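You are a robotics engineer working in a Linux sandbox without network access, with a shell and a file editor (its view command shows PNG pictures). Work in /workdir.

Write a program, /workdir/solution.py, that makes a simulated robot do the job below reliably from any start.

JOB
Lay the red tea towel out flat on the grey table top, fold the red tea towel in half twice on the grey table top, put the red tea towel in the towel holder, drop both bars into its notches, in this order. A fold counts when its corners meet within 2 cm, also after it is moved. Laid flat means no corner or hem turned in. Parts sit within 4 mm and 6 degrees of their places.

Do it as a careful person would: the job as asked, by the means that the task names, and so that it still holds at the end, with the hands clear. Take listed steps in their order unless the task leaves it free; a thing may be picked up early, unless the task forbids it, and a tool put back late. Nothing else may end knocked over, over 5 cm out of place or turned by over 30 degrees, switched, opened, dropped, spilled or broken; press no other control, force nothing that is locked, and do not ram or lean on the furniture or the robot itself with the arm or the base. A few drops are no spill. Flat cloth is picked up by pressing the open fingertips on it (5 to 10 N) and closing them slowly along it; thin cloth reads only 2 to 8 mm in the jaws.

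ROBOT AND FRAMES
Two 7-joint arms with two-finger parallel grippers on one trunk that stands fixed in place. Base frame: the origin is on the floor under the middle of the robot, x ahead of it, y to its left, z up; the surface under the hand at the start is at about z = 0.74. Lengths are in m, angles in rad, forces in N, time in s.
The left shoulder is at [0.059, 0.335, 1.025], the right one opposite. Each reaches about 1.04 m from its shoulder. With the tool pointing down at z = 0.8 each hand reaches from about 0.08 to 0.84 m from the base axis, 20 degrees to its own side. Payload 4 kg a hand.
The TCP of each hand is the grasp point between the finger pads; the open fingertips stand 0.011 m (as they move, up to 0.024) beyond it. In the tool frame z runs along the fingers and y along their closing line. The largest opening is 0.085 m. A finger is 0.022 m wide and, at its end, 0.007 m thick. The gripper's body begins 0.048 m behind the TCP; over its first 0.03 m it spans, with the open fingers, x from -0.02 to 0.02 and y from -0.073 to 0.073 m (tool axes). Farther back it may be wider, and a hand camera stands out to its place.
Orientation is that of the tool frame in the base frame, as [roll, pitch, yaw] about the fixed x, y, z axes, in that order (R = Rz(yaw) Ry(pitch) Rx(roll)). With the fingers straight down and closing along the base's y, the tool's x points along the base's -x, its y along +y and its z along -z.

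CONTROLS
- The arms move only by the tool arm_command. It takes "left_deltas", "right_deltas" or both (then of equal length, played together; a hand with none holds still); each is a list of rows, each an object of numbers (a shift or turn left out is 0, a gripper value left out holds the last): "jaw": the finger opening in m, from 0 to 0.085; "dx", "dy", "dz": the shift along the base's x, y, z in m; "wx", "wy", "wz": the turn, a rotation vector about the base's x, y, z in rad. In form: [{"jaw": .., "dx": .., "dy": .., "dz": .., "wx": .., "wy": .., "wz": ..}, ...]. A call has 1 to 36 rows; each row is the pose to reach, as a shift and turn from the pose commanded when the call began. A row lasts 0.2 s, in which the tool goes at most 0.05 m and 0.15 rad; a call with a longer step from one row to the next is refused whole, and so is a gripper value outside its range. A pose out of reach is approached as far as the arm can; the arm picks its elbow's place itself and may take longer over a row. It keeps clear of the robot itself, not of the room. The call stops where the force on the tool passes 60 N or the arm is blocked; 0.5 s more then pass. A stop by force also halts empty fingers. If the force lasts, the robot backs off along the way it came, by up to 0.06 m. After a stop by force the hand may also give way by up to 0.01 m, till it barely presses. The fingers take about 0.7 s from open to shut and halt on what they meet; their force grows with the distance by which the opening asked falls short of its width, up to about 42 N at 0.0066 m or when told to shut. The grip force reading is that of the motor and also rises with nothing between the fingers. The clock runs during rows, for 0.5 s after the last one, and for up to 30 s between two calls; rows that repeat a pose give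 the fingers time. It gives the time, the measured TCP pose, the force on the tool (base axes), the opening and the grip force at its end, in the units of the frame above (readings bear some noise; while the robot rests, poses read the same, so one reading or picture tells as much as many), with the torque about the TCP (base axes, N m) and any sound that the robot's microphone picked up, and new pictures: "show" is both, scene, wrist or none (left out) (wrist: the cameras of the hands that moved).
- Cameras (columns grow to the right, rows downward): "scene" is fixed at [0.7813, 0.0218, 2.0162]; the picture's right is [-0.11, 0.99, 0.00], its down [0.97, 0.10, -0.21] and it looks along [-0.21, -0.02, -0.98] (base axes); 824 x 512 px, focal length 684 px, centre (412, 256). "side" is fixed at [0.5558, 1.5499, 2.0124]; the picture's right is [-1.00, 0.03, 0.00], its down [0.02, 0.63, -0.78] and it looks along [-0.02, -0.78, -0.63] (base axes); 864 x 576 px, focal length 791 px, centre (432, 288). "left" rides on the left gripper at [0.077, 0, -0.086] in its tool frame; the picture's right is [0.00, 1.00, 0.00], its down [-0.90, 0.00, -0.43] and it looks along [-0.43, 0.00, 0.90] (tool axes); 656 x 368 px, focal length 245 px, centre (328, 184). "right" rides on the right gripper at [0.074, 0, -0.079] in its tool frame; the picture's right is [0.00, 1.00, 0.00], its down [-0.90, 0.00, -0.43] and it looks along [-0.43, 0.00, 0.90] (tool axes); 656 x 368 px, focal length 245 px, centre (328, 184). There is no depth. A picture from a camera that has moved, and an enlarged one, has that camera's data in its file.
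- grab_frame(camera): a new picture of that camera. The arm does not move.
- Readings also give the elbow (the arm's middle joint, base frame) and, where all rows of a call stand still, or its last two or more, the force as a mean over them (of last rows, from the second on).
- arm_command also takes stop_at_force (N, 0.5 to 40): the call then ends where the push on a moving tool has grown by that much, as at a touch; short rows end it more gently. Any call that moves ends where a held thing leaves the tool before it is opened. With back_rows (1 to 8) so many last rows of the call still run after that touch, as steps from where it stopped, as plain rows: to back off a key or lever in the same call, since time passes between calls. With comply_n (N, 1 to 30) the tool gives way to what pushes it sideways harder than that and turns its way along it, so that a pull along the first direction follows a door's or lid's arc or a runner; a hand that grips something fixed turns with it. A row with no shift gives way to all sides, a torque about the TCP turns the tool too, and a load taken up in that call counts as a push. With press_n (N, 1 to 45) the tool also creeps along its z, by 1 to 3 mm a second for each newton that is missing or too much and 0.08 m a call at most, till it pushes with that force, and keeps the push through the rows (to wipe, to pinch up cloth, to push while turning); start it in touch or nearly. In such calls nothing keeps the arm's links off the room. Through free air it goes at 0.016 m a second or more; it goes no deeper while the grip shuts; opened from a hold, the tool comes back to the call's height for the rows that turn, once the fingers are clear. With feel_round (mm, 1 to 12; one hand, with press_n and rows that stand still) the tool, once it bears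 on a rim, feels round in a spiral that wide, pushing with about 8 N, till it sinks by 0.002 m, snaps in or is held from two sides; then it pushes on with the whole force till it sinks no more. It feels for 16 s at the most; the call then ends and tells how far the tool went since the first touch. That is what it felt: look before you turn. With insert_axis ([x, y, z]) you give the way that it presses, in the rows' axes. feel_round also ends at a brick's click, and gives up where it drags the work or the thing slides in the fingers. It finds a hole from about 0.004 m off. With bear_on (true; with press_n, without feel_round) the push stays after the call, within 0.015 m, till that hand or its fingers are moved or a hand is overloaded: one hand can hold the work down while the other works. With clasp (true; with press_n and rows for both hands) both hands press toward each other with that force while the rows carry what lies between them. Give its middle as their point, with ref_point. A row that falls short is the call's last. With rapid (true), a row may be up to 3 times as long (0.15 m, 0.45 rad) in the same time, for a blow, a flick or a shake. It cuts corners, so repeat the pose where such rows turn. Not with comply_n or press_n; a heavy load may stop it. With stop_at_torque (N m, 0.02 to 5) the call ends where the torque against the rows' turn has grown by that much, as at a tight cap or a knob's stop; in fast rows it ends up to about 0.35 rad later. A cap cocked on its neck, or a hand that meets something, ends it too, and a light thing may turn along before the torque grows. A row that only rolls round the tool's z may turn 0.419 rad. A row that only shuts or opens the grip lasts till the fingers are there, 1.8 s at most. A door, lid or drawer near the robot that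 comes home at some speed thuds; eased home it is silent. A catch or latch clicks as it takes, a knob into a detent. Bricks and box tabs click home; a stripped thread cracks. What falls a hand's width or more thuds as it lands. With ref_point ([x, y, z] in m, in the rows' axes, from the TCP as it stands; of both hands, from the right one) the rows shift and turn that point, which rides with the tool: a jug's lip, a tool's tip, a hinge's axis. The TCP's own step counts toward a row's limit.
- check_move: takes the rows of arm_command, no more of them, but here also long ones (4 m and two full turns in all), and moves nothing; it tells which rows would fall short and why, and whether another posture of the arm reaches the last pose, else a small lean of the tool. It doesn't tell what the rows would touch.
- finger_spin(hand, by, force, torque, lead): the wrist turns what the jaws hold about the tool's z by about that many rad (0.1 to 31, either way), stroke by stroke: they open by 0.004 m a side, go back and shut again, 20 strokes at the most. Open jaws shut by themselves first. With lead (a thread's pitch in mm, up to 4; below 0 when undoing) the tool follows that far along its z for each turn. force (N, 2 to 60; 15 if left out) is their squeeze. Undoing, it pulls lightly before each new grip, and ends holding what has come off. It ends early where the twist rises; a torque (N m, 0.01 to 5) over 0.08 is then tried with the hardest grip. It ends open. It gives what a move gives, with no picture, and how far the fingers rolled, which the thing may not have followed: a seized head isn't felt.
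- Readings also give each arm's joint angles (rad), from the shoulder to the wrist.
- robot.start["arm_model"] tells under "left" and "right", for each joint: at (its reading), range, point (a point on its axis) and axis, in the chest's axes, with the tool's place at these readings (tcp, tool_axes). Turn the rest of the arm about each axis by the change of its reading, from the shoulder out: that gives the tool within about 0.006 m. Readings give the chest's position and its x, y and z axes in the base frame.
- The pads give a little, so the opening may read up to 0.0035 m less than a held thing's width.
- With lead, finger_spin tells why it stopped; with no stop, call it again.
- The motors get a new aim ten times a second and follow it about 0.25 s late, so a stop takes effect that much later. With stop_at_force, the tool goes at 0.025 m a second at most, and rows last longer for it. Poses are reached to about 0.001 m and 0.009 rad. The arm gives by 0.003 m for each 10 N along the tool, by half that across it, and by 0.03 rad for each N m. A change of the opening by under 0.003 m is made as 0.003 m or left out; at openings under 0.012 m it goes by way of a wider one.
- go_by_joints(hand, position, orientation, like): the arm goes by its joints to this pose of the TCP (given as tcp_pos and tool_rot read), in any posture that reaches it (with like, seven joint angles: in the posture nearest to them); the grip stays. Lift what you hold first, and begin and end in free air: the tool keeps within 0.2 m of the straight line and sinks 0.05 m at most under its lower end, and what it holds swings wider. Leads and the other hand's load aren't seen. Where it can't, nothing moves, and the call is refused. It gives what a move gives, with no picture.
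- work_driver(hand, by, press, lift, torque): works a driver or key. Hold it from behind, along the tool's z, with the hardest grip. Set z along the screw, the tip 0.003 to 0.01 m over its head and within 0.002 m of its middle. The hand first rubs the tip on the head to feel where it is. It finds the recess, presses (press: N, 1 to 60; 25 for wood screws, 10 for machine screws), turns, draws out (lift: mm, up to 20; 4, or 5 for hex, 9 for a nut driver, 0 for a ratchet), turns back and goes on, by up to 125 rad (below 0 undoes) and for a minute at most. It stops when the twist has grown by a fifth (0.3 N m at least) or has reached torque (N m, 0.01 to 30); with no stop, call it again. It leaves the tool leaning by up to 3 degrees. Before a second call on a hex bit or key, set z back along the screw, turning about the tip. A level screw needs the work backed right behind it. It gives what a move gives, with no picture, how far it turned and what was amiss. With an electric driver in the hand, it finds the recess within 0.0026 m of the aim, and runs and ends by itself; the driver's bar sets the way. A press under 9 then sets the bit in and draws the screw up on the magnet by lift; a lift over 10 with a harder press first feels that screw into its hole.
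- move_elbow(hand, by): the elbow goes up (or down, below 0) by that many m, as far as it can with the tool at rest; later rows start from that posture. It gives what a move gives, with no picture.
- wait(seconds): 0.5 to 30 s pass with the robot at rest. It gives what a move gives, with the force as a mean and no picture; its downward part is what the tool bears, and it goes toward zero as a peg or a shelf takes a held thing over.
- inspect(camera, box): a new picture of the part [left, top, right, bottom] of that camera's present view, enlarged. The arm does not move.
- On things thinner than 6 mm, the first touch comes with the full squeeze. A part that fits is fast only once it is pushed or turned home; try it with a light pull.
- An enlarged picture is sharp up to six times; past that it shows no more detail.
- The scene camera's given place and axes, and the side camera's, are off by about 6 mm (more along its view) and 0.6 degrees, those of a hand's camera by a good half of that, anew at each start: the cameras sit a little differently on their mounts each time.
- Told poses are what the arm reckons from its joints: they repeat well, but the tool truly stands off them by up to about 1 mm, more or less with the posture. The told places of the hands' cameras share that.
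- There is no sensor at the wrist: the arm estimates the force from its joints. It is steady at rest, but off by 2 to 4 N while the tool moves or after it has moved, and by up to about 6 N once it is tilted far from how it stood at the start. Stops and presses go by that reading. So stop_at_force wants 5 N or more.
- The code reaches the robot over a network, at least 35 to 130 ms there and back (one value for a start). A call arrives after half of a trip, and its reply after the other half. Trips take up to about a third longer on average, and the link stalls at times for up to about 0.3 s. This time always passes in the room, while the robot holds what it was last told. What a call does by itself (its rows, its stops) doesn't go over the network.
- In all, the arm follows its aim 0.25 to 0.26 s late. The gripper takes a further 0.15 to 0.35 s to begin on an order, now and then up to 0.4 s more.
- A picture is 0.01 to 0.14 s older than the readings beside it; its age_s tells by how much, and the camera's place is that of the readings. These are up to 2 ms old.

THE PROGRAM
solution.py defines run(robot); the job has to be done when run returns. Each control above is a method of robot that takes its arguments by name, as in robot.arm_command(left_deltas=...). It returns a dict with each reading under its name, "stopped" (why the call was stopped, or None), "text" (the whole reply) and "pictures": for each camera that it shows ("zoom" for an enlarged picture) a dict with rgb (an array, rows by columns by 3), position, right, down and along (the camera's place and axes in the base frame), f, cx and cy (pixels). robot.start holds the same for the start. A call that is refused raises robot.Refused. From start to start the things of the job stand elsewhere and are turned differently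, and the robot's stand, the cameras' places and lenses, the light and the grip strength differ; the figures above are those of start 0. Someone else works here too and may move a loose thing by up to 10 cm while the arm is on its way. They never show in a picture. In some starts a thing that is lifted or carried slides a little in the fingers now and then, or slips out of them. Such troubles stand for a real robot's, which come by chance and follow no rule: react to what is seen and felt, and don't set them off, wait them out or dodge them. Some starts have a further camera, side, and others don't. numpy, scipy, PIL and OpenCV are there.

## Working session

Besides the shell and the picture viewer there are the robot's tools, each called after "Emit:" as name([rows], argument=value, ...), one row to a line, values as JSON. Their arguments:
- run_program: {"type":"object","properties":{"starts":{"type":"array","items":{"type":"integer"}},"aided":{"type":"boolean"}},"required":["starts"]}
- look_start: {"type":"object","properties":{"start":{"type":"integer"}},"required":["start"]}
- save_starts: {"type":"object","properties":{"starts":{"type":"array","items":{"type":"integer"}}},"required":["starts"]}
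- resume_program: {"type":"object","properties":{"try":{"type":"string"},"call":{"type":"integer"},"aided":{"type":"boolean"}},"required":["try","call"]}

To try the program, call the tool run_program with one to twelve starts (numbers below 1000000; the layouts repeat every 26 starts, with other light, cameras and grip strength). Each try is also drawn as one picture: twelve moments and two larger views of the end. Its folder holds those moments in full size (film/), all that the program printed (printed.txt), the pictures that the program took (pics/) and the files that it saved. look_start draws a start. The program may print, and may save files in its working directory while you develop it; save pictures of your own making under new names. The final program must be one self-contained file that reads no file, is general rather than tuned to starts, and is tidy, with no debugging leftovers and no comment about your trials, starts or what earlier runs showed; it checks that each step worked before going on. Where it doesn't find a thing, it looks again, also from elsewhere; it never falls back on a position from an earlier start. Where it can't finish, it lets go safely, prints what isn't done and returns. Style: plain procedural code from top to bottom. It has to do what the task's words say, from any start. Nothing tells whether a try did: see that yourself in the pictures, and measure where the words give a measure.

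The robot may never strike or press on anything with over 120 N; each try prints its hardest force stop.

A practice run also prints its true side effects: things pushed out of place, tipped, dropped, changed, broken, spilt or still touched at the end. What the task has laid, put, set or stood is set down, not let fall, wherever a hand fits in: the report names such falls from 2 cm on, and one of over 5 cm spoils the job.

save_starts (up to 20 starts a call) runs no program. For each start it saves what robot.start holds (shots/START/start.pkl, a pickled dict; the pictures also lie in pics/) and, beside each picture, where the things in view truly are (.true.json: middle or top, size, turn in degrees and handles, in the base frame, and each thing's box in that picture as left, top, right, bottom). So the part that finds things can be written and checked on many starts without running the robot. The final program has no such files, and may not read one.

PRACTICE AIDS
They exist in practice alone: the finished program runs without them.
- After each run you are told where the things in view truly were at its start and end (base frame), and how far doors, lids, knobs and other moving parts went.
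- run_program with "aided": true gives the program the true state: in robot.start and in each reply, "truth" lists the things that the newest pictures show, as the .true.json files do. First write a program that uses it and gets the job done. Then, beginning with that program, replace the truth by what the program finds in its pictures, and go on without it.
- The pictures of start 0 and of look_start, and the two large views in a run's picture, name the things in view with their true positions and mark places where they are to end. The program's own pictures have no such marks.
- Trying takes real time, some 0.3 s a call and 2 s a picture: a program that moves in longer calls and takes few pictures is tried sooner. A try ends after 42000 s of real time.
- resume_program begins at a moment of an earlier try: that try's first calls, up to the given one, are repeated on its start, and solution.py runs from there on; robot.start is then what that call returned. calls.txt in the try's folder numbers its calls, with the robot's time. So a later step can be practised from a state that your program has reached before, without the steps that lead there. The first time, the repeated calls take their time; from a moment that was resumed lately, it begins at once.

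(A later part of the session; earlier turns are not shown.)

View /tmp/m.jpg

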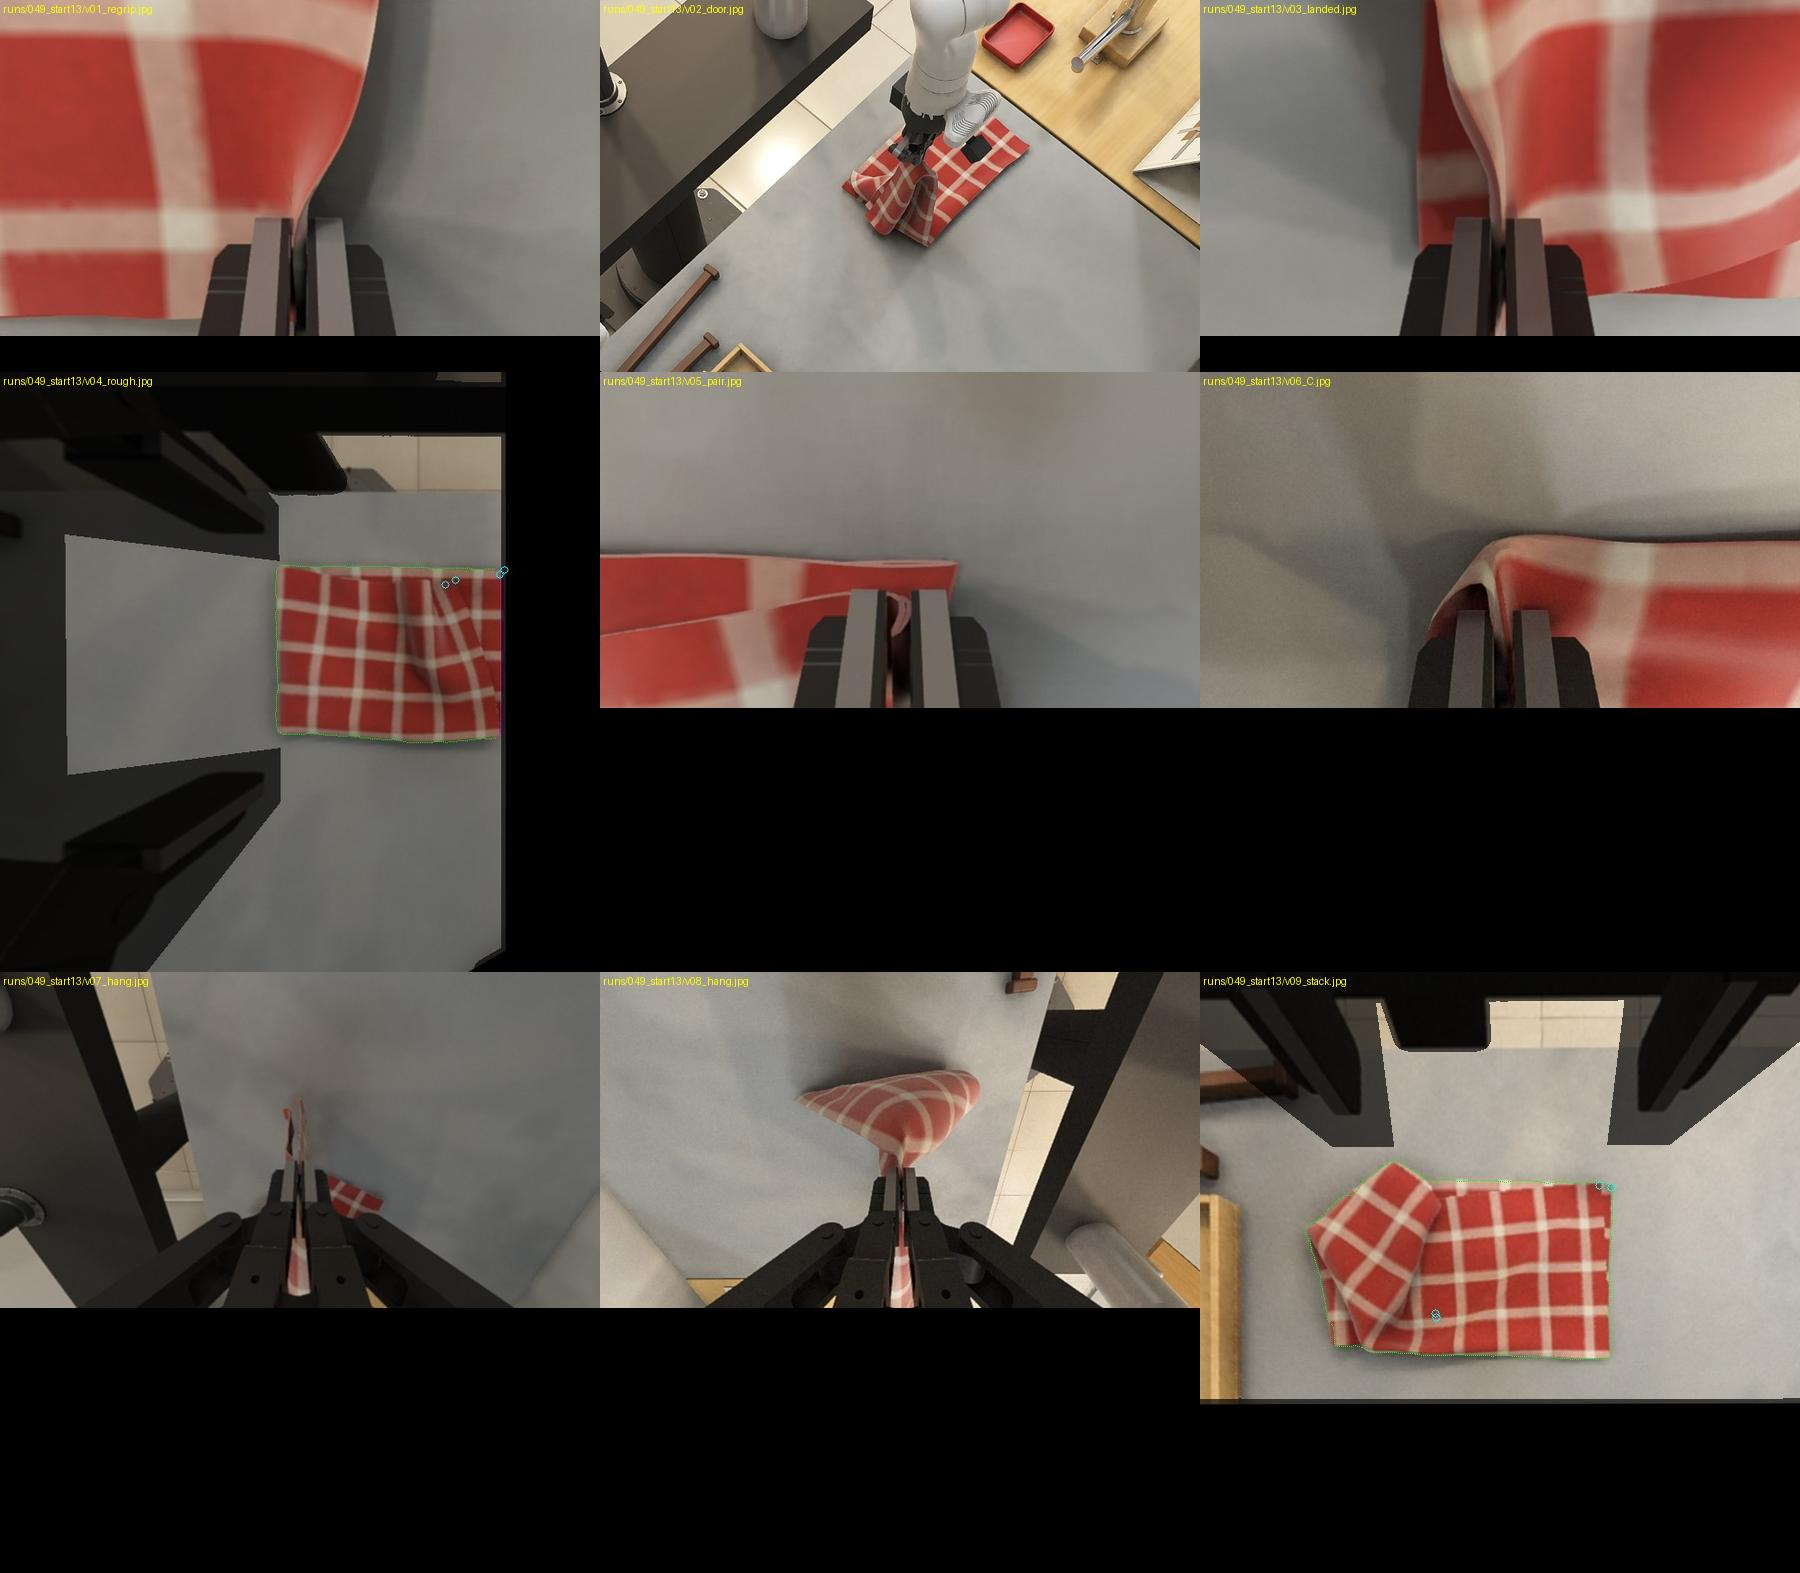

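```bash
cd /workdir; ls; wc -l *.py
```

```text
bars.py
cloth.py
core.py
dev.py
exp.py
find.py
fold.py
main.py
pics
queue.txt
runs
shots
solution.py
start0
tools
  173 bars.py
  407 cloth.py
  519 core.py
   85 dev.py
  120 exp.py
  113 find.py
  123 fold.py
   48 main.py
    7 solution.py
 1595 total
```

```bash
cd /workdir; cat core.py
```

```text
import math

import cv2
import numpy as np
from scipy import ndimage, optimize
from scipy.spatial.transform import Rotation

HANDS = ("left", "right")
OTHER = {"left": "right", "right": "left"}
SIDE = {"left": 1.0, "right": -1.0}
SHOULDER = {"left": np.array([0.06, 0.333, 1.025]), "right": np.array([0.06, -0.333, 1.025])}
UPPER_ARM, FOREARM, ARM_RADIUS, WRIST_TO_TIP, TCP_TO_TIP = 0.4208, 0.3143, 0.048, 0.3335, 0.024
HAND_BALLS = np.array([[0, -0.02, -0.02, 0.02], [0, 0.02, -0.02, 0.02], [0, -0.045, -0.075, 0.027], [0, 0.045, -0.075, 0.027],
                       [0, 0, -0.12, 0.04], [0, 0, -0.17, 0.042], [0, 0, -0.22, 0.045], [0, 0, -0.275, 0.046], [0.076, 0, -0.12, 0.023],
                       [0.047, -0.025, -0.18, 0.026], [0.047, 0.025, -0.18, 0.026], [-0.046, 0, -0.128, 0.027]])
CAMERA = np.array([0.076, 0.0, -0.107])
DOWN = np.diag([-1.0, 1.0, -1.0])
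UP = np.array([0.0, 0.0, 1.0])
TOP, TABLE = 0.74, (0.69, 0.998)
LONG, SHORT, FIRM = 0.50, 0.345, 0.0016
HOLDER, RIM, NOTCH_AT, NOTCH_FLOOR = np.array([0.252, 0.332]), 0.029, 0.07, 0.046
BAR, SHAFT, CAP, CARRY = 0.28, 0.014, 0.022, 0.09
EVERYWHERE = (np.array([0.15, -1.1]), np.array([1.15, 0.7]))
S = {"mount": {hand: np.zeros(6) for hand in HANDS}, "calibrated": False, "wall": -2.0, "swing": dict.fromkeys(HANDS, 0.0)}


class Trouble(Exception):
    """The job cannot go on."""


class Retry(Exception):
    """A step went wrong and has to begin again with a new look."""


# ---------------------------------------------------------------- geometry

def norm(v):
    return float(np.linalg.norm(v))


def unit(v):
    v = np.asarray(v, float)
    return v / (norm(v) + 1e-12)


def along(angle):
    return np.array([np.cos(angle), np.sin(angle)])


def heading(v):
    return math.atan2(v[1], v[0])


def across(v):
    return np.array([-v[1], v[0]])


def wrap(angle, period=2 * math.pi):
    return (angle + period / 2) % period - period / 2


def at(xy, height):
    """The point that lies so high over the table top."""
    return np.array([xy[0], xy[1], TOP + height])


def turn(vector):
    return cv2.Rodrigues(np.asarray(vector, float))[0]


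def turn_vector(matrix):
    return Rotation.from_matrix(matrix).as_rotvec()


def tool_axes(yaw, lean):
    """Fingers down, turned by yaw (0: camera toward the robot), then leant so that they point along lean."""
    return turn([lean[1], -lean[0], 0.0]) @ turn([0.0, 0.0, yaw]) @ DOWN


# ---------------------------------------------------------------- reach

def posture(hand, tip, axes):
    """Shoulder-to-wrist distance and wrist bend, with the elbow up."""
    z = axes[:, 2]
    wrist = tip - WRIST_TO_TIP * z - SHOULDER[hand]
    span = norm(wrist)
    rise = math.acos(np.clip((UPPER_ARM ** 2 + span ** 2 - FOREARM ** 2) / (2 * UPPER_ARM * span), -1, 1))
    out = wrist / span
    elbow = UPPER_ARM * (math.cos(rise) * out + math.sin(rise) * unit(UP - out[2] * out))
    return span, math.acos(np.clip(unit(wrist - elbow) @ z, -1, 1))


def reach_lean(hand, tip, lean=(0.0, 0.0), way=None, most=1.6):
    """The lean nearest to the wished one, changed along way, with which the arm reaches tip; None if none does."""
    outward = unit((tip - SHOULDER[hand])[:2])
    way = outward if way is None else way * np.sign(way @ outward + 1e-9)
    lean = np.asarray(lean, float)
    sign = -1.0 if posture(hand, tip, tool_axes(0.0, lean))[0] < 0.275 else 1.0
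    for extra in np.arange(0.0, most, 0.02):
        span, bend = posture(hand, tip, tool_axes(0.0, lean + sign * extra * way))
        if 0.275 <= span <= 0.712 and bend <= 1.9:
            return lean + sign * extra * way
    return None


def yaw_room(hand, tip, yaw):
    """How far the last joint stays from its ends."""
    return math.pi - abs(yaw - heading(tip - SHOULDER[hand]) - math.pi)


def pick_yaw(hand, tip, closing, near=None, then=()):
    """A yaw that shuts the fingers along closing and leaves room for the later (tip, turn) pairs."""
    near = S[hand]["yaw"] if near is None else near
    first = wrap(heading(closing) - math.pi / 2, math.pi)

    def cost(yaw):
        room = min([yaw_room(hand, tip, yaw)] + [yaw_room(hand, p, yaw + by) for p, by in then])
        return abs(yaw - near) + 40 * max(0.0, 0.3 - room)

    return min((first + k * math.pi for k in range(-1, 4)), key=cost)


# ---------------------------------------------------------------- the arms' postures

def joints_of(hand):
    return np.array(S["now"][hand + "_joint angles"], float)


def arm_at(hand, joints):
    """The places of the arm's joints and of its TCP, the tool's axes, and how the tool follows each joint."""
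    model, rotation, shift = S["arms"][hand], np.eye(3), np.array(S["now"]["chest position"], float)
    points, axes = [], []
    for point, axis, angle in zip(model["point"], model["axis"], joints - model["at"]):
        points.append(rotation @ point + shift)
        axes.append(rotation @ axis)
        rotation = turn(axes[-1] * angle) @ rotation
        shift = points[-1] - rotation @ point
    points, axes = np.array(points + [rotation @ model["tcp"] + shift]), np.array(axes)
    return points, rotation @ np.transpose(model["tool_axes"]), np.hstack([np.cross(axes, points[-1] - points[:-1]), axes]).T


def follow(hand, joints, state):
    """The joint angles that the arm takes for a hand state: it turns its joints as little as it can."""
    aim = tool_axes(state["yaw"], state["lean"])
    for _ in range(2):
        points, axes, slopes = arm_at(hand, joints)
        error = np.r_[state["tip"] - TCP_TO_TIP * aim[:, 2] - points[-1], turn_vector(aim @ axes.T)]
        joints = joints + slopes.T @ np.linalg.solve(slopes @ slopes.T + 1e-4 * np.eye(6), error)
    return joints


def forecast(hand, joints, path):
    return np.array([joints := follow(hand, joints, state) for state in path])


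def wall_gap(hand, course):
    """How near the elbow comes to the wall along the table's right edge."""
    return min(arm_at(hand, joints)[0][3, 1] for joints in course) - ARM_RADIUS - S["wall"]


def strain(hand, course):
    """How far the arm comes too near the wall or its joints' ends, or is left with its elbow aside; 0 if all is easy."""
    low, high = np.transpose(S["arms"][hand]["range"])
    ends = max(0.0, 0.07 - np.min([course - low, high - course]))
    return 40 * max(0.0, 0.045 - wall_gap(hand, course)) + 10 * ends + max(0.0, abs(course[-1, 2] - S["swing"][hand]) - 0.6)


def set_elbow(hand, path):
    """Swings the elbow, with the hand where it is, to the place from which the path is easiest; in small steps if it holds something."""
    choices = {0: joints_of(hand)}
    for sense in (1, -1):
        joints, swing = choices[0], sense * np.eye(7)[2]
        for step in range(1, 22):
            idle = np.linalg.svd(arm_at(hand, joints)[2])[2][-1]
            swing = idle * np.sign(idle @ swing)
            choices[sense * step] = joints = follow(hand, joints + 0.1 * swing, S[hand])

    def cost(step):
        course = forecast(hand, choices[step], [S[hand]] + path[::-2][::-1])
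        aside = np.abs(course[:, 2] - S["swing"][hand])
        return strain(hand, course) + 0.2 * (aside.mean() + aside[-1]) + 0.005 * abs(step)

    best, now = min(range(-21, 22, 3), key=cost), S["now"]
    for step in range(best, 0, -np.sign(best) * (3 if holds(hand) else 12) or 1)[::-1]:
        try:
            note(S["robot"].go_by_joints(hand=hand, position=now[hand + "_tcp_pos"], orientation=now[hand + "_tool_rot"], like=choices[step].tolist()))
        except S["robot"].Refused as why:
            log("   elbow refused", str(why)[:150])
            return
        log("   elbow", hand, choices[0][2], choices[step][2], joints_of(hand)[2], round(S["now"]["time_s"] - now["time_s"], 1), S["now"]["stopped"])


def clearance(joints):
    """The least gap between the two hands and arms."""
    balls = []
    for hand in HANDS:
        points, axes, _ = arm_at(hand, joints[hand])
        arm = np.vstack([np.linspace(points[5], points[3], 7), np.linspace(points[3], points[1], 8)])
        balls.append((np.vstack([points[-1] + (HAND_BALLS[:, :3] + TCP_TO_TIP * UP) @ axes.T, arm]), np.r_[HAND_BALLS[:, 3], [ARM_RADIUS] * len(arm)]))
    (p, r), (q, s) = balls
    return float(np.min(np.linalg.norm(p[:, None] - q, axis=2) - r[:, None] - s))


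def prepare(paths):
    """Sets the elbows of hands in free air for their paths, and makes sure that the arms meet neither the wall nor each other."""
    count = len(next(iter(paths.values())))
    courses = {hand: np.tile(joints_of(hand), (count + 1, 1)) for hand in HANDS}
    for hand, path in paths.items():
        courses[hand] = forecast(hand, joints_of(hand), [S[hand]] + path)
        if S[hand]["tip"][2] > TOP + 0.075 and strain(hand, courses[hand][1:]) > (0.4 if holds(hand) else 0.0):
            set_elbow(hand, path)
            courses[hand] = forecast(hand, joints_of(hand), [S[hand]] + path)
        watch(hand, courses[hand])
        if wall_gap(hand, courses[hand]) < min(0.008, wall_gap(hand, courses[hand][:1]) - 0.003):
            raise Retry("an elbow would meet the wall")
    gaps = [clearance({hand: courses[hand][i] for hand in HANDS}) for i in range(count + 1)]
    if min(gaps) < 0.03: log("   tight", min(gaps), int(np.argmin(gaps)), count)
    if min(gaps) < min(0.005, gaps[0] - 0.003):
        raise Retry("the arms would meet")


# ---------------------------------------------------------------- moving

def note(reply, zoomed=None):
    """Keeps the newest readings, and corrects the hand cameras' pictures by what is known of their mounts."""
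    if "left_tcp_pos" in reply:
        S["now"] = reply
    pics = reply.get("pictures") or {}
    for name, hand in (("left", "left"), ("right", "right"), ("zoom", zoomed)):
        if name in pics and hand in HANDS:
            pics[name] = {**remounted(pics[name], S["mount"][hand]), "jaw": width(hand)}
    if "truth" in reply:
        S["truth"] = reply["truth"]
    return reply


def tool_pose(hand):
    now = S["now"]
    return np.array(now[hand + "_tcp_pos"], float), Rotation.from_euler("xyz", now[hand + "_tool_rot"]).as_matrix()


def tip_of(hand):
    tcp, axes = tool_pose(hand)
    return tcp + TCP_TO_TIP * axes[:, 2]


def width(hand):
    return S["now"][hand + "_width"]


def holds(hand):
    return S[hand]["jaw"] == 0.0 and width(hand) > 0.0007


def read_hand(hand):
    """Takes the hand's place, yaw and lean from the readings; the yaw's winding comes from the last joint."""
    axes = tool_pose(hand)[1]
    lean = unit(axes[:2, 2]) * math.acos(np.clip(-axes[2, 2], -1, 1))
    yaw = heading(tool_axes(0.0, lean).T @ axes[:, 1] * [-1, 1, 1]) - math.pi / 2
    about = heading(tip_of(hand) - SHOULDER[hand]) + math.pi - SIDE[hand] * joints_of(hand)[6]
    about = S[hand]["yaw"] if hand in S else about
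    S[hand] = {"tip": tip_of(hand), "yaw": about + wrap(yaw - about), "lean": lean, "jaw": S.get(hand, {}).get("jaw")}


def play(paths, **options):
    """Plays lists of hand states, one for each row, in as many calls as it takes."""
    count = len(next(iter(paths.values())))
    prepare(paths)
    size = math.ceil(count / math.ceil(count / 36))
    for first in range(0, count, size):
        rows = {}
        for hand, path in paths.items():
            tcp, axes = tool_pose(hand)
            rows[hand + "_deltas"] = []
            for state in path[first:first + size]:
                aim = tool_axes(state["yaw"], state["lean"])
                step = np.r_[state["tip"] - TCP_TO_TIP * aim[:, 2] - tcp, turn_vector(aim @ axes.T)]
                row = dict(zip(("dx", "dy", "dz", "wx", "wy", "wz"), map(float, step)))
                if state["jaw"] is not None:
                    row["jaw"] = float(state["jaw"])
                rows[hand + "_deltas"].append(row)
        last = first + size >= count
        reply = note(S["robot"].arm_command(**rows, **{k: v for k, v in options.items() if last or k != "show"}))
        missed = 0.0
        trace(rows, options)
        for hand, path in paths.items():
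            S[hand] = dict(path[min(first + size, count) - 1])
            miss = norm(tip_of(hand) - S[hand]["tip"])
            if miss > 0.008 or reply["stopped"]:
                log("   off", hand, round(miss, 4), (reply["stopped"] or "")[:60], [x[:400] for x in reply["text"].split("\n") if "short" in x])
            missed = max(missed, miss)
            read_hand(hand)
        if reply["stopped"] and "stop_at_force" in options and "left the tool" not in reply["stopped"]:
            break
        if reply["stopped"] or missed > 0.05:
            raise Retry(reply["stopped"] or "a hand fell short of its goal")
    return reply


def between(hand, a, b, part):
    state = {k: a[k] + (b[k] - a[k]) * part for k in ("tip", "yaw", "lean")}
    lean = reach_lean(hand, state["tip"], state["lean"])
    state["lean"] = state["lean"] if lean is None else lean
    state["jaw"] = b["jaw"]
    return state


def row_load(a, b, speed):
    """The step from one hand state to the next, as a part of what one row may hold."""
    ra, rb = tool_axes(a["yaw"], a["lean"]), tool_axes(b["yaw"], b["lean"])
    shift = norm(b["tip"] - a["tip"] - TCP_TO_TIP * (rb[:, 2] - ra[:, 2]))
    return max(shift / (0.2 * speed), norm(turn_vector(rb @ ra.T)) / 0.14)


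def move(goals, speed=0.23, hold=0, **options):
    """Moves the hands together through their lists of goals (tip, yaw, lean, jaw; what is left out stays)."""
    goals = {h: g if isinstance(g, list) else [g] for h, g in goals.items()}
    ends = {h: dict(S[h]) for h in goals}
    paths = {h: [dict(S[h])] for h in goals}
    for leg in range(max(len(g) for g in goals.values())):
        starts = ends
        ends = {h: {**starts[h], **(g[leg] if leg < len(g) else {})} for h, g in goals.items()}
        for end in ends.values():
            end["tip"], end["lean"] = np.asarray(end["tip"], float), np.asarray(end["lean"], float)
        parts = np.linspace(0.0, 1.0, 13)
        fine = {h: [paths[h][-1]] + [between(h, starts[h], ends[h], p) for p in parts[1:]] for h in goals}
        loads = np.max([[row_load(a, b, speed) for a, b in zip(f, f[1:])] for f in fine.values()], axis=0)
        total = np.r_[0.0, np.cumsum(loads + 1e-6)]
        for place in np.interp(np.linspace(0.0, total[-1], math.ceil(total[-1]) + 1)[1:], total, range(13)):
            i = min(int(place), 11)
            for h, f in fine.items():
                state = {k: f[i][k] + (f[i + 1][k] - f[i][k]) * (place - i) for k in ("tip", "yaw", "lean")}
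                paths[h].append({**state, "jaw": ends[h]["jaw"]})
    return play({h: p[1:] + [p[-1]] * hold for h, p in paths.items()}, **options)


# ---------------------------------------------------------------- seeing

def project(pic, points):
    d = np.asarray(points, float) - pic["position"]
    depth = np.maximum(d @ pic["along"], 1e-6)
    return np.stack([pic["cx"] + pic["f"] * (d @ pic["right"]) / depth, pic["cy"] + pic["f"] * (d @ pic["down"]) / depth], -1)


def on_plane(pic, pixels, z):
    px = np.asarray(pixels, float)
    ray = pic["along"] + ((px[..., :1] - pic["cx"]) * pic["right"] + (px[..., 1:] - pic["cy"]) * pic["down"]) / pic["f"]
    return pic["position"] + ray * (z - pic["position"][2]) / ray[..., 2:]


def remounted(pic, fix):
    """The picture with its camera shifted and turned a little, both in the camera's own axes."""
    axes = np.array([pic["right"], pic["down"], pic["along"]], float)
    return {**pic, "position": pic["position"] + fix[:3] @ axes, **dict(zip(("right", "down", "along"), turn(fix[3:]) @ axes))}


def grab(camera):
    return note(S["robot"].grab_frame(camera=camera))["pictures"][camera]


def enlarged(hand, pic, points):
    """A new, enlarged picture of the part of pic that holds the points."""
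    px, size = project(pic, points), pic["rgb"].shape[1::-1]
    box = np.r_[np.clip(px.min(0), 0, np.subtract(size, 60)), np.clip(px.max(0), 60, size)]
    return note(S["robot"].inspect(camera=hand, box=[int(v) for v in box]), hand)["pictures"]["zoom"]


def over(hand, xy, yaw, height, ahead=0.17):
    """The goal at which the hand's camera is so high over the table and sees xy a little ahead, leaning round it for reach."""
    outward = unit(xy - SHOULDER[hand][:2])
    for angle in sorted(np.arange(-0.5, 0.9, 0.02), key=abs):
        axes = tool_axes(yaw, angle * outward)
        ray = axes @ [-ahead, 0.0, 1.0]
        tip = at(xy, 0.0) + ray * height / ray[2] - axes @ CAMERA
        span, bend = posture(hand, tip, axes)
        if 0.28 <= span <= 0.708 and bend <= 1.88:
            return {"tip": tip, "yaw": yaw, "lean": angle * outward}
    raise Retry("a place to be looked at is out of reach")


def look(goals):
    """Moves the hands to their goals and gives their cameras' pictures."""
    reply = move(goals, hold=1, show="wrist")
    return {h: reply["pictures"][h] if h in reply["pictures"] else grab(h) for h in goals}


def disc(radius):
    return cv2.getStructuringElement(cv2.MORPH_ELLIPSE, (2 * radius + 1, 2 * radius + 1))


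def sample(pic, points):
    """The picture's colours at a grid of points, and which of them it shows clear of the hand's own fingers."""
    px = (project(pic, points) - 0.5).astype(np.float32)
    rows, cols = pic["rgb"].shape[:2]
    shown = (px[..., 0] > 0) & (px[..., 0] < cols - 1) & (px[..., 1] > 0) & (px[..., 1] < rows - 1)
    if "jaw" in pic:
        u, v = np.abs(px[..., 0] - pic["cx"]) / pic["f"], (px[..., 1] - pic["cy"]) / pic["f"]
        gap = 4.0 * pic["jaw"]
        shown &= (v < 0.11) | (u > 0.12 + gap + 1.25 * (v - 0.11)) | ((u < gap - 0.05) & (v < 0.55))
    return cv2.remap(np.asarray(pic["rgb"], np.float32), px[..., 0], px[..., 1], cv2.INTER_LINEAR), shown


def from_above(pic, low, high, height, cell):
    """The picture redrawn on a level plane (rows along x, columns along y), and where it has something to show."""
    x, y = np.meshgrid(np.arange(low[0], high[0], cell), np.arange(low[1], high[1], cell), indexing="ij")
    return sample(pic, np.stack([x, y, np.full_like(x, TOP + height)], -1))


def tints(rgb, shown):
    """Redness, yellowness and brightness as logarithms, each against the grey of the table."""
    r, g, b = np.moveaxis(np.log(rgb + 6.0), -1, 0)
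    red, yellow, light = r - g, g - b, g
    grey = shown & (red < 0.24) & (yellow < 0.3) & (light > np.percentile(light[shown], 90) - 0.7)
    if grey.sum() < 50:
        grey = shown
    return [c - np.median(c[grey]) for c in (red, yellow, light)]


def cloth_view(pics, low, high, height=0.002, cell=0.001):
    """The towel seen from above in one or more pictures: its mask, its outline, and where nothing is known."""
    best = None
    for pic in pics:
        rgb, shown = from_above(pic, low, high, height, cell)
        if shown.sum() < 500:
            continue
        red, yellow, light = tints(cv2.GaussianBlur(rgb, (0, 0), 0.8), shown)
        dark = ((light < -0.8) & (red < 0.25)).astype(np.uint8)
        dark = cv2.dilate(cv2.morphologyEx(dark, cv2.MORPH_OPEN, disc(9)), disc(5))
        x, y = np.ogrid[low[0]:high[0]:cell, low[1]:high[1]:cell]
        range_ = np.sqrt((x - pic["position"][0]) ** 2 + (y - pic["position"][1]) ** 2 + (pic["position"][2] - TOP) ** 2)
        layer = np.dstack([np.where(shown & (dark == 0), 1.0 / range_, 0.0), red, yellow, light, rgb])
        best = layer if best is None else np.where(layer[..., :1] > best[..., :1], layer, best)
    if best is None:
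        return None
    known, red, yellow, light = best[..., 0] > 0, best[..., 1], best[..., 2], best[..., 3]
    strong = (known & (red > 0.5) & (yellow < 0.3 * red)).astype(np.uint8)
    strong = cv2.morphologyEx(strong, cv2.MORPH_OPEN, disc(2))
    pale = known & (red > 0.085) & (yellow < 0.6 * red + 0.06) & (cv2.dilate(strong, disc(13)) > 0)
    mask = cv2.morphologyEx(((strong > 0) | pale).astype(np.uint8), cv2.MORPH_OPEN, disc(1))
    mask = cv2.morphologyEx(np.pad(mask, 14), cv2.MORPH_CLOSE, disc(13))[14:-14, 14:-14].copy()
    contours = cv2.findContours(mask, cv2.RETR_EXTERNAL, cv2.CHAIN_APPROX_NONE)[0]
    contour = max(contours, key=cv2.contourArea, default=None)
    if contour is None or cv2.contourArea(contour) * cell ** 2 < 0.0006:
        return None
    mask = cv2.drawContours(np.zeros_like(mask), [contour], -1, 1, -1)
    cells = contour[:, 0, ::-1]
    edge = cv2.erode(np.pad(known, 1).astype(np.uint8), disc(5))[1:-1, 1:-1][cells[:, 0], cells[:, 1]] > 0
    ring = ndimage.gaussian_filter1d(cells * cell + low, 1.5, axis=0, mode="wrap")
    run = np.r_[0.0, np.cumsum(np.linalg.norm(np.diff(ring, axis=0), axis=1))]
    even = np.arange(0.0, run[-1], 0.001)
    outline = np.stack([np.interp(even, run, ring[:, k]) for k in (0, 1)], -1)
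    free = np.interp(even, run, edge.astype(float)) > 0.99
    if np.sum(outline[:, 0] * np.roll(outline[:, 1], -1) - outline[:, 1] * np.roll(outline[:, 0], -1)) < 0:
        outline, free = outline[::-1], free[::-1]
    return {"mask": mask, "known": known, "outline": outline, "free": free, "low": np.array(low), "cell": cell, "rgb": best[..., 4:],
            "red": red, "area": mask.sum() * cell ** 2, "middle": np.array(ndimage.center_of_mass(mask)) * cell + low}


def fit_line(points):
    """A point, the direction from the first point to the last, and the scatter about the line."""
    middle = points.mean(0)
    way = np.linalg.svd(points - middle, full_matrices=False)[2][0]
    way = way * np.sign(way @ (points[-1] - points[0]) + 1e-12)
    return middle, way, float(np.std((points - middle) @ across(way)))


def crossing(p, u, q, v):
    return p + u * ((q - p) @ across(v)) / (u @ across(v) + 1e-12)


def straight_run(view, index, step):
    """How many outline points on from index, in the sense of step, stay on one straight line."""
    line = view["outline"]
    points = line[(index + step * np.arange(8, min(640, len(line) // 2))) % len(line)]
    run = 0
    for n in range(12, len(points), 4):
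        chord = unit(points[n] - points[0])
        if np.abs((points[:n] - points[0]) @ across(chord)).max() > 0.003 + 0.000018 * n:
            break
        run = n
    return run + 8


def weave_match(view, xy, way, radius=0.033):
    """How the checks round xy run: the size of the number tells how plainly, its real part how well along and across way."""
    i, j = np.round((xy - view["low"]) / view["cell"]).astype(int)
    r = int(radius / view["cell"])
    box = np.s_[max(i - r, 0):max(i + r, 2), max(j - r, 0):max(j + r, 2)]
    inside = cv2.erode(view["mask"] & view["known"], disc(3))[box]
    if inside.sum() < 200:
        return 0j
    dx, dy = np.gradient(cv2.GaussianBlur(view["red"][box], (0, 0), 1.5))
    weight = (dx ** 2 + dy ** 2) * inside
    return np.sum(weight * np.exp(4j * (np.arctan2(dy, dx) - heading(way)))) / (weight.sum() + 1e-9)


def find_tips(view):
    """The pointed places of the outline, each with its two edges and whether it is a flat corner of the towel."""
    line, count = view["outline"], len(view["outline"])
    ahead, behind = np.roll(line, -22, 0) - line, line - np.roll(line, 22, 0)
    bend = np.arctan2(behind[:, 0] * ahead[:, 1] - behind[:, 1] * ahead[:, 0], np.sum(ahead * behind, 1))
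    tips = []
    for i in np.flatnonzero((bend > 0.7) & (bend == ndimage.maximum_filter1d(bend, 41, mode="wrap"))):
        if not view["free"][(i + np.arange(-20, 21)) % count].all():
            continue
        runs = [straight_run(view, i, s) for s in (1, -1)]
        (p, u, su), (q, v, sv) = (fit_line(line[(i + s * np.arange(8, np.clip(n - 10, 50, 80))) % count]) for s, n in zip((1, -1), runs))
        angle = math.acos(np.clip(u @ v, -1, 1))
        point = crossing(p, u, q, v) if 0.9 < angle < 2.3 else line[i]
        blunt = float(np.min(np.linalg.norm(line - point, axis=1)))
        point = point if blunt < 0.012 else line[i]
        inward = unit(unit(p - line[i]) + unit(q - line[i]))
        weave = weave_match(view, point + 0.05 * inward, along(heading(inward) + math.pi / 4))
        around = point + 0.08 * along(np.linspace(0.0, 2 * math.pi, 72, endpoint=False)).T
        bulk = 4 * np.mean(ndimage.map_coordinates(view["mask"], ((around - view["low"]) / view["cell"]).T, order=0))
        tips.append({"point": point, "inward": inward, "edges": (u, v), "angle": angle, "blunt": blunt, "weave": weave.real, "plain": abs(weave), "bulk": bulk,
                     "runs": [n * 0.001 for n in runs], "ends": [line[(i + s * n) % count] for s, n in zip((1, -1), runs)],
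                     "clean": abs(angle - math.pi / 2) < 0.27 and blunt < 0.01 and max(su, sv) < 0.0017 and weave.real > 0.42})
    return tips
```

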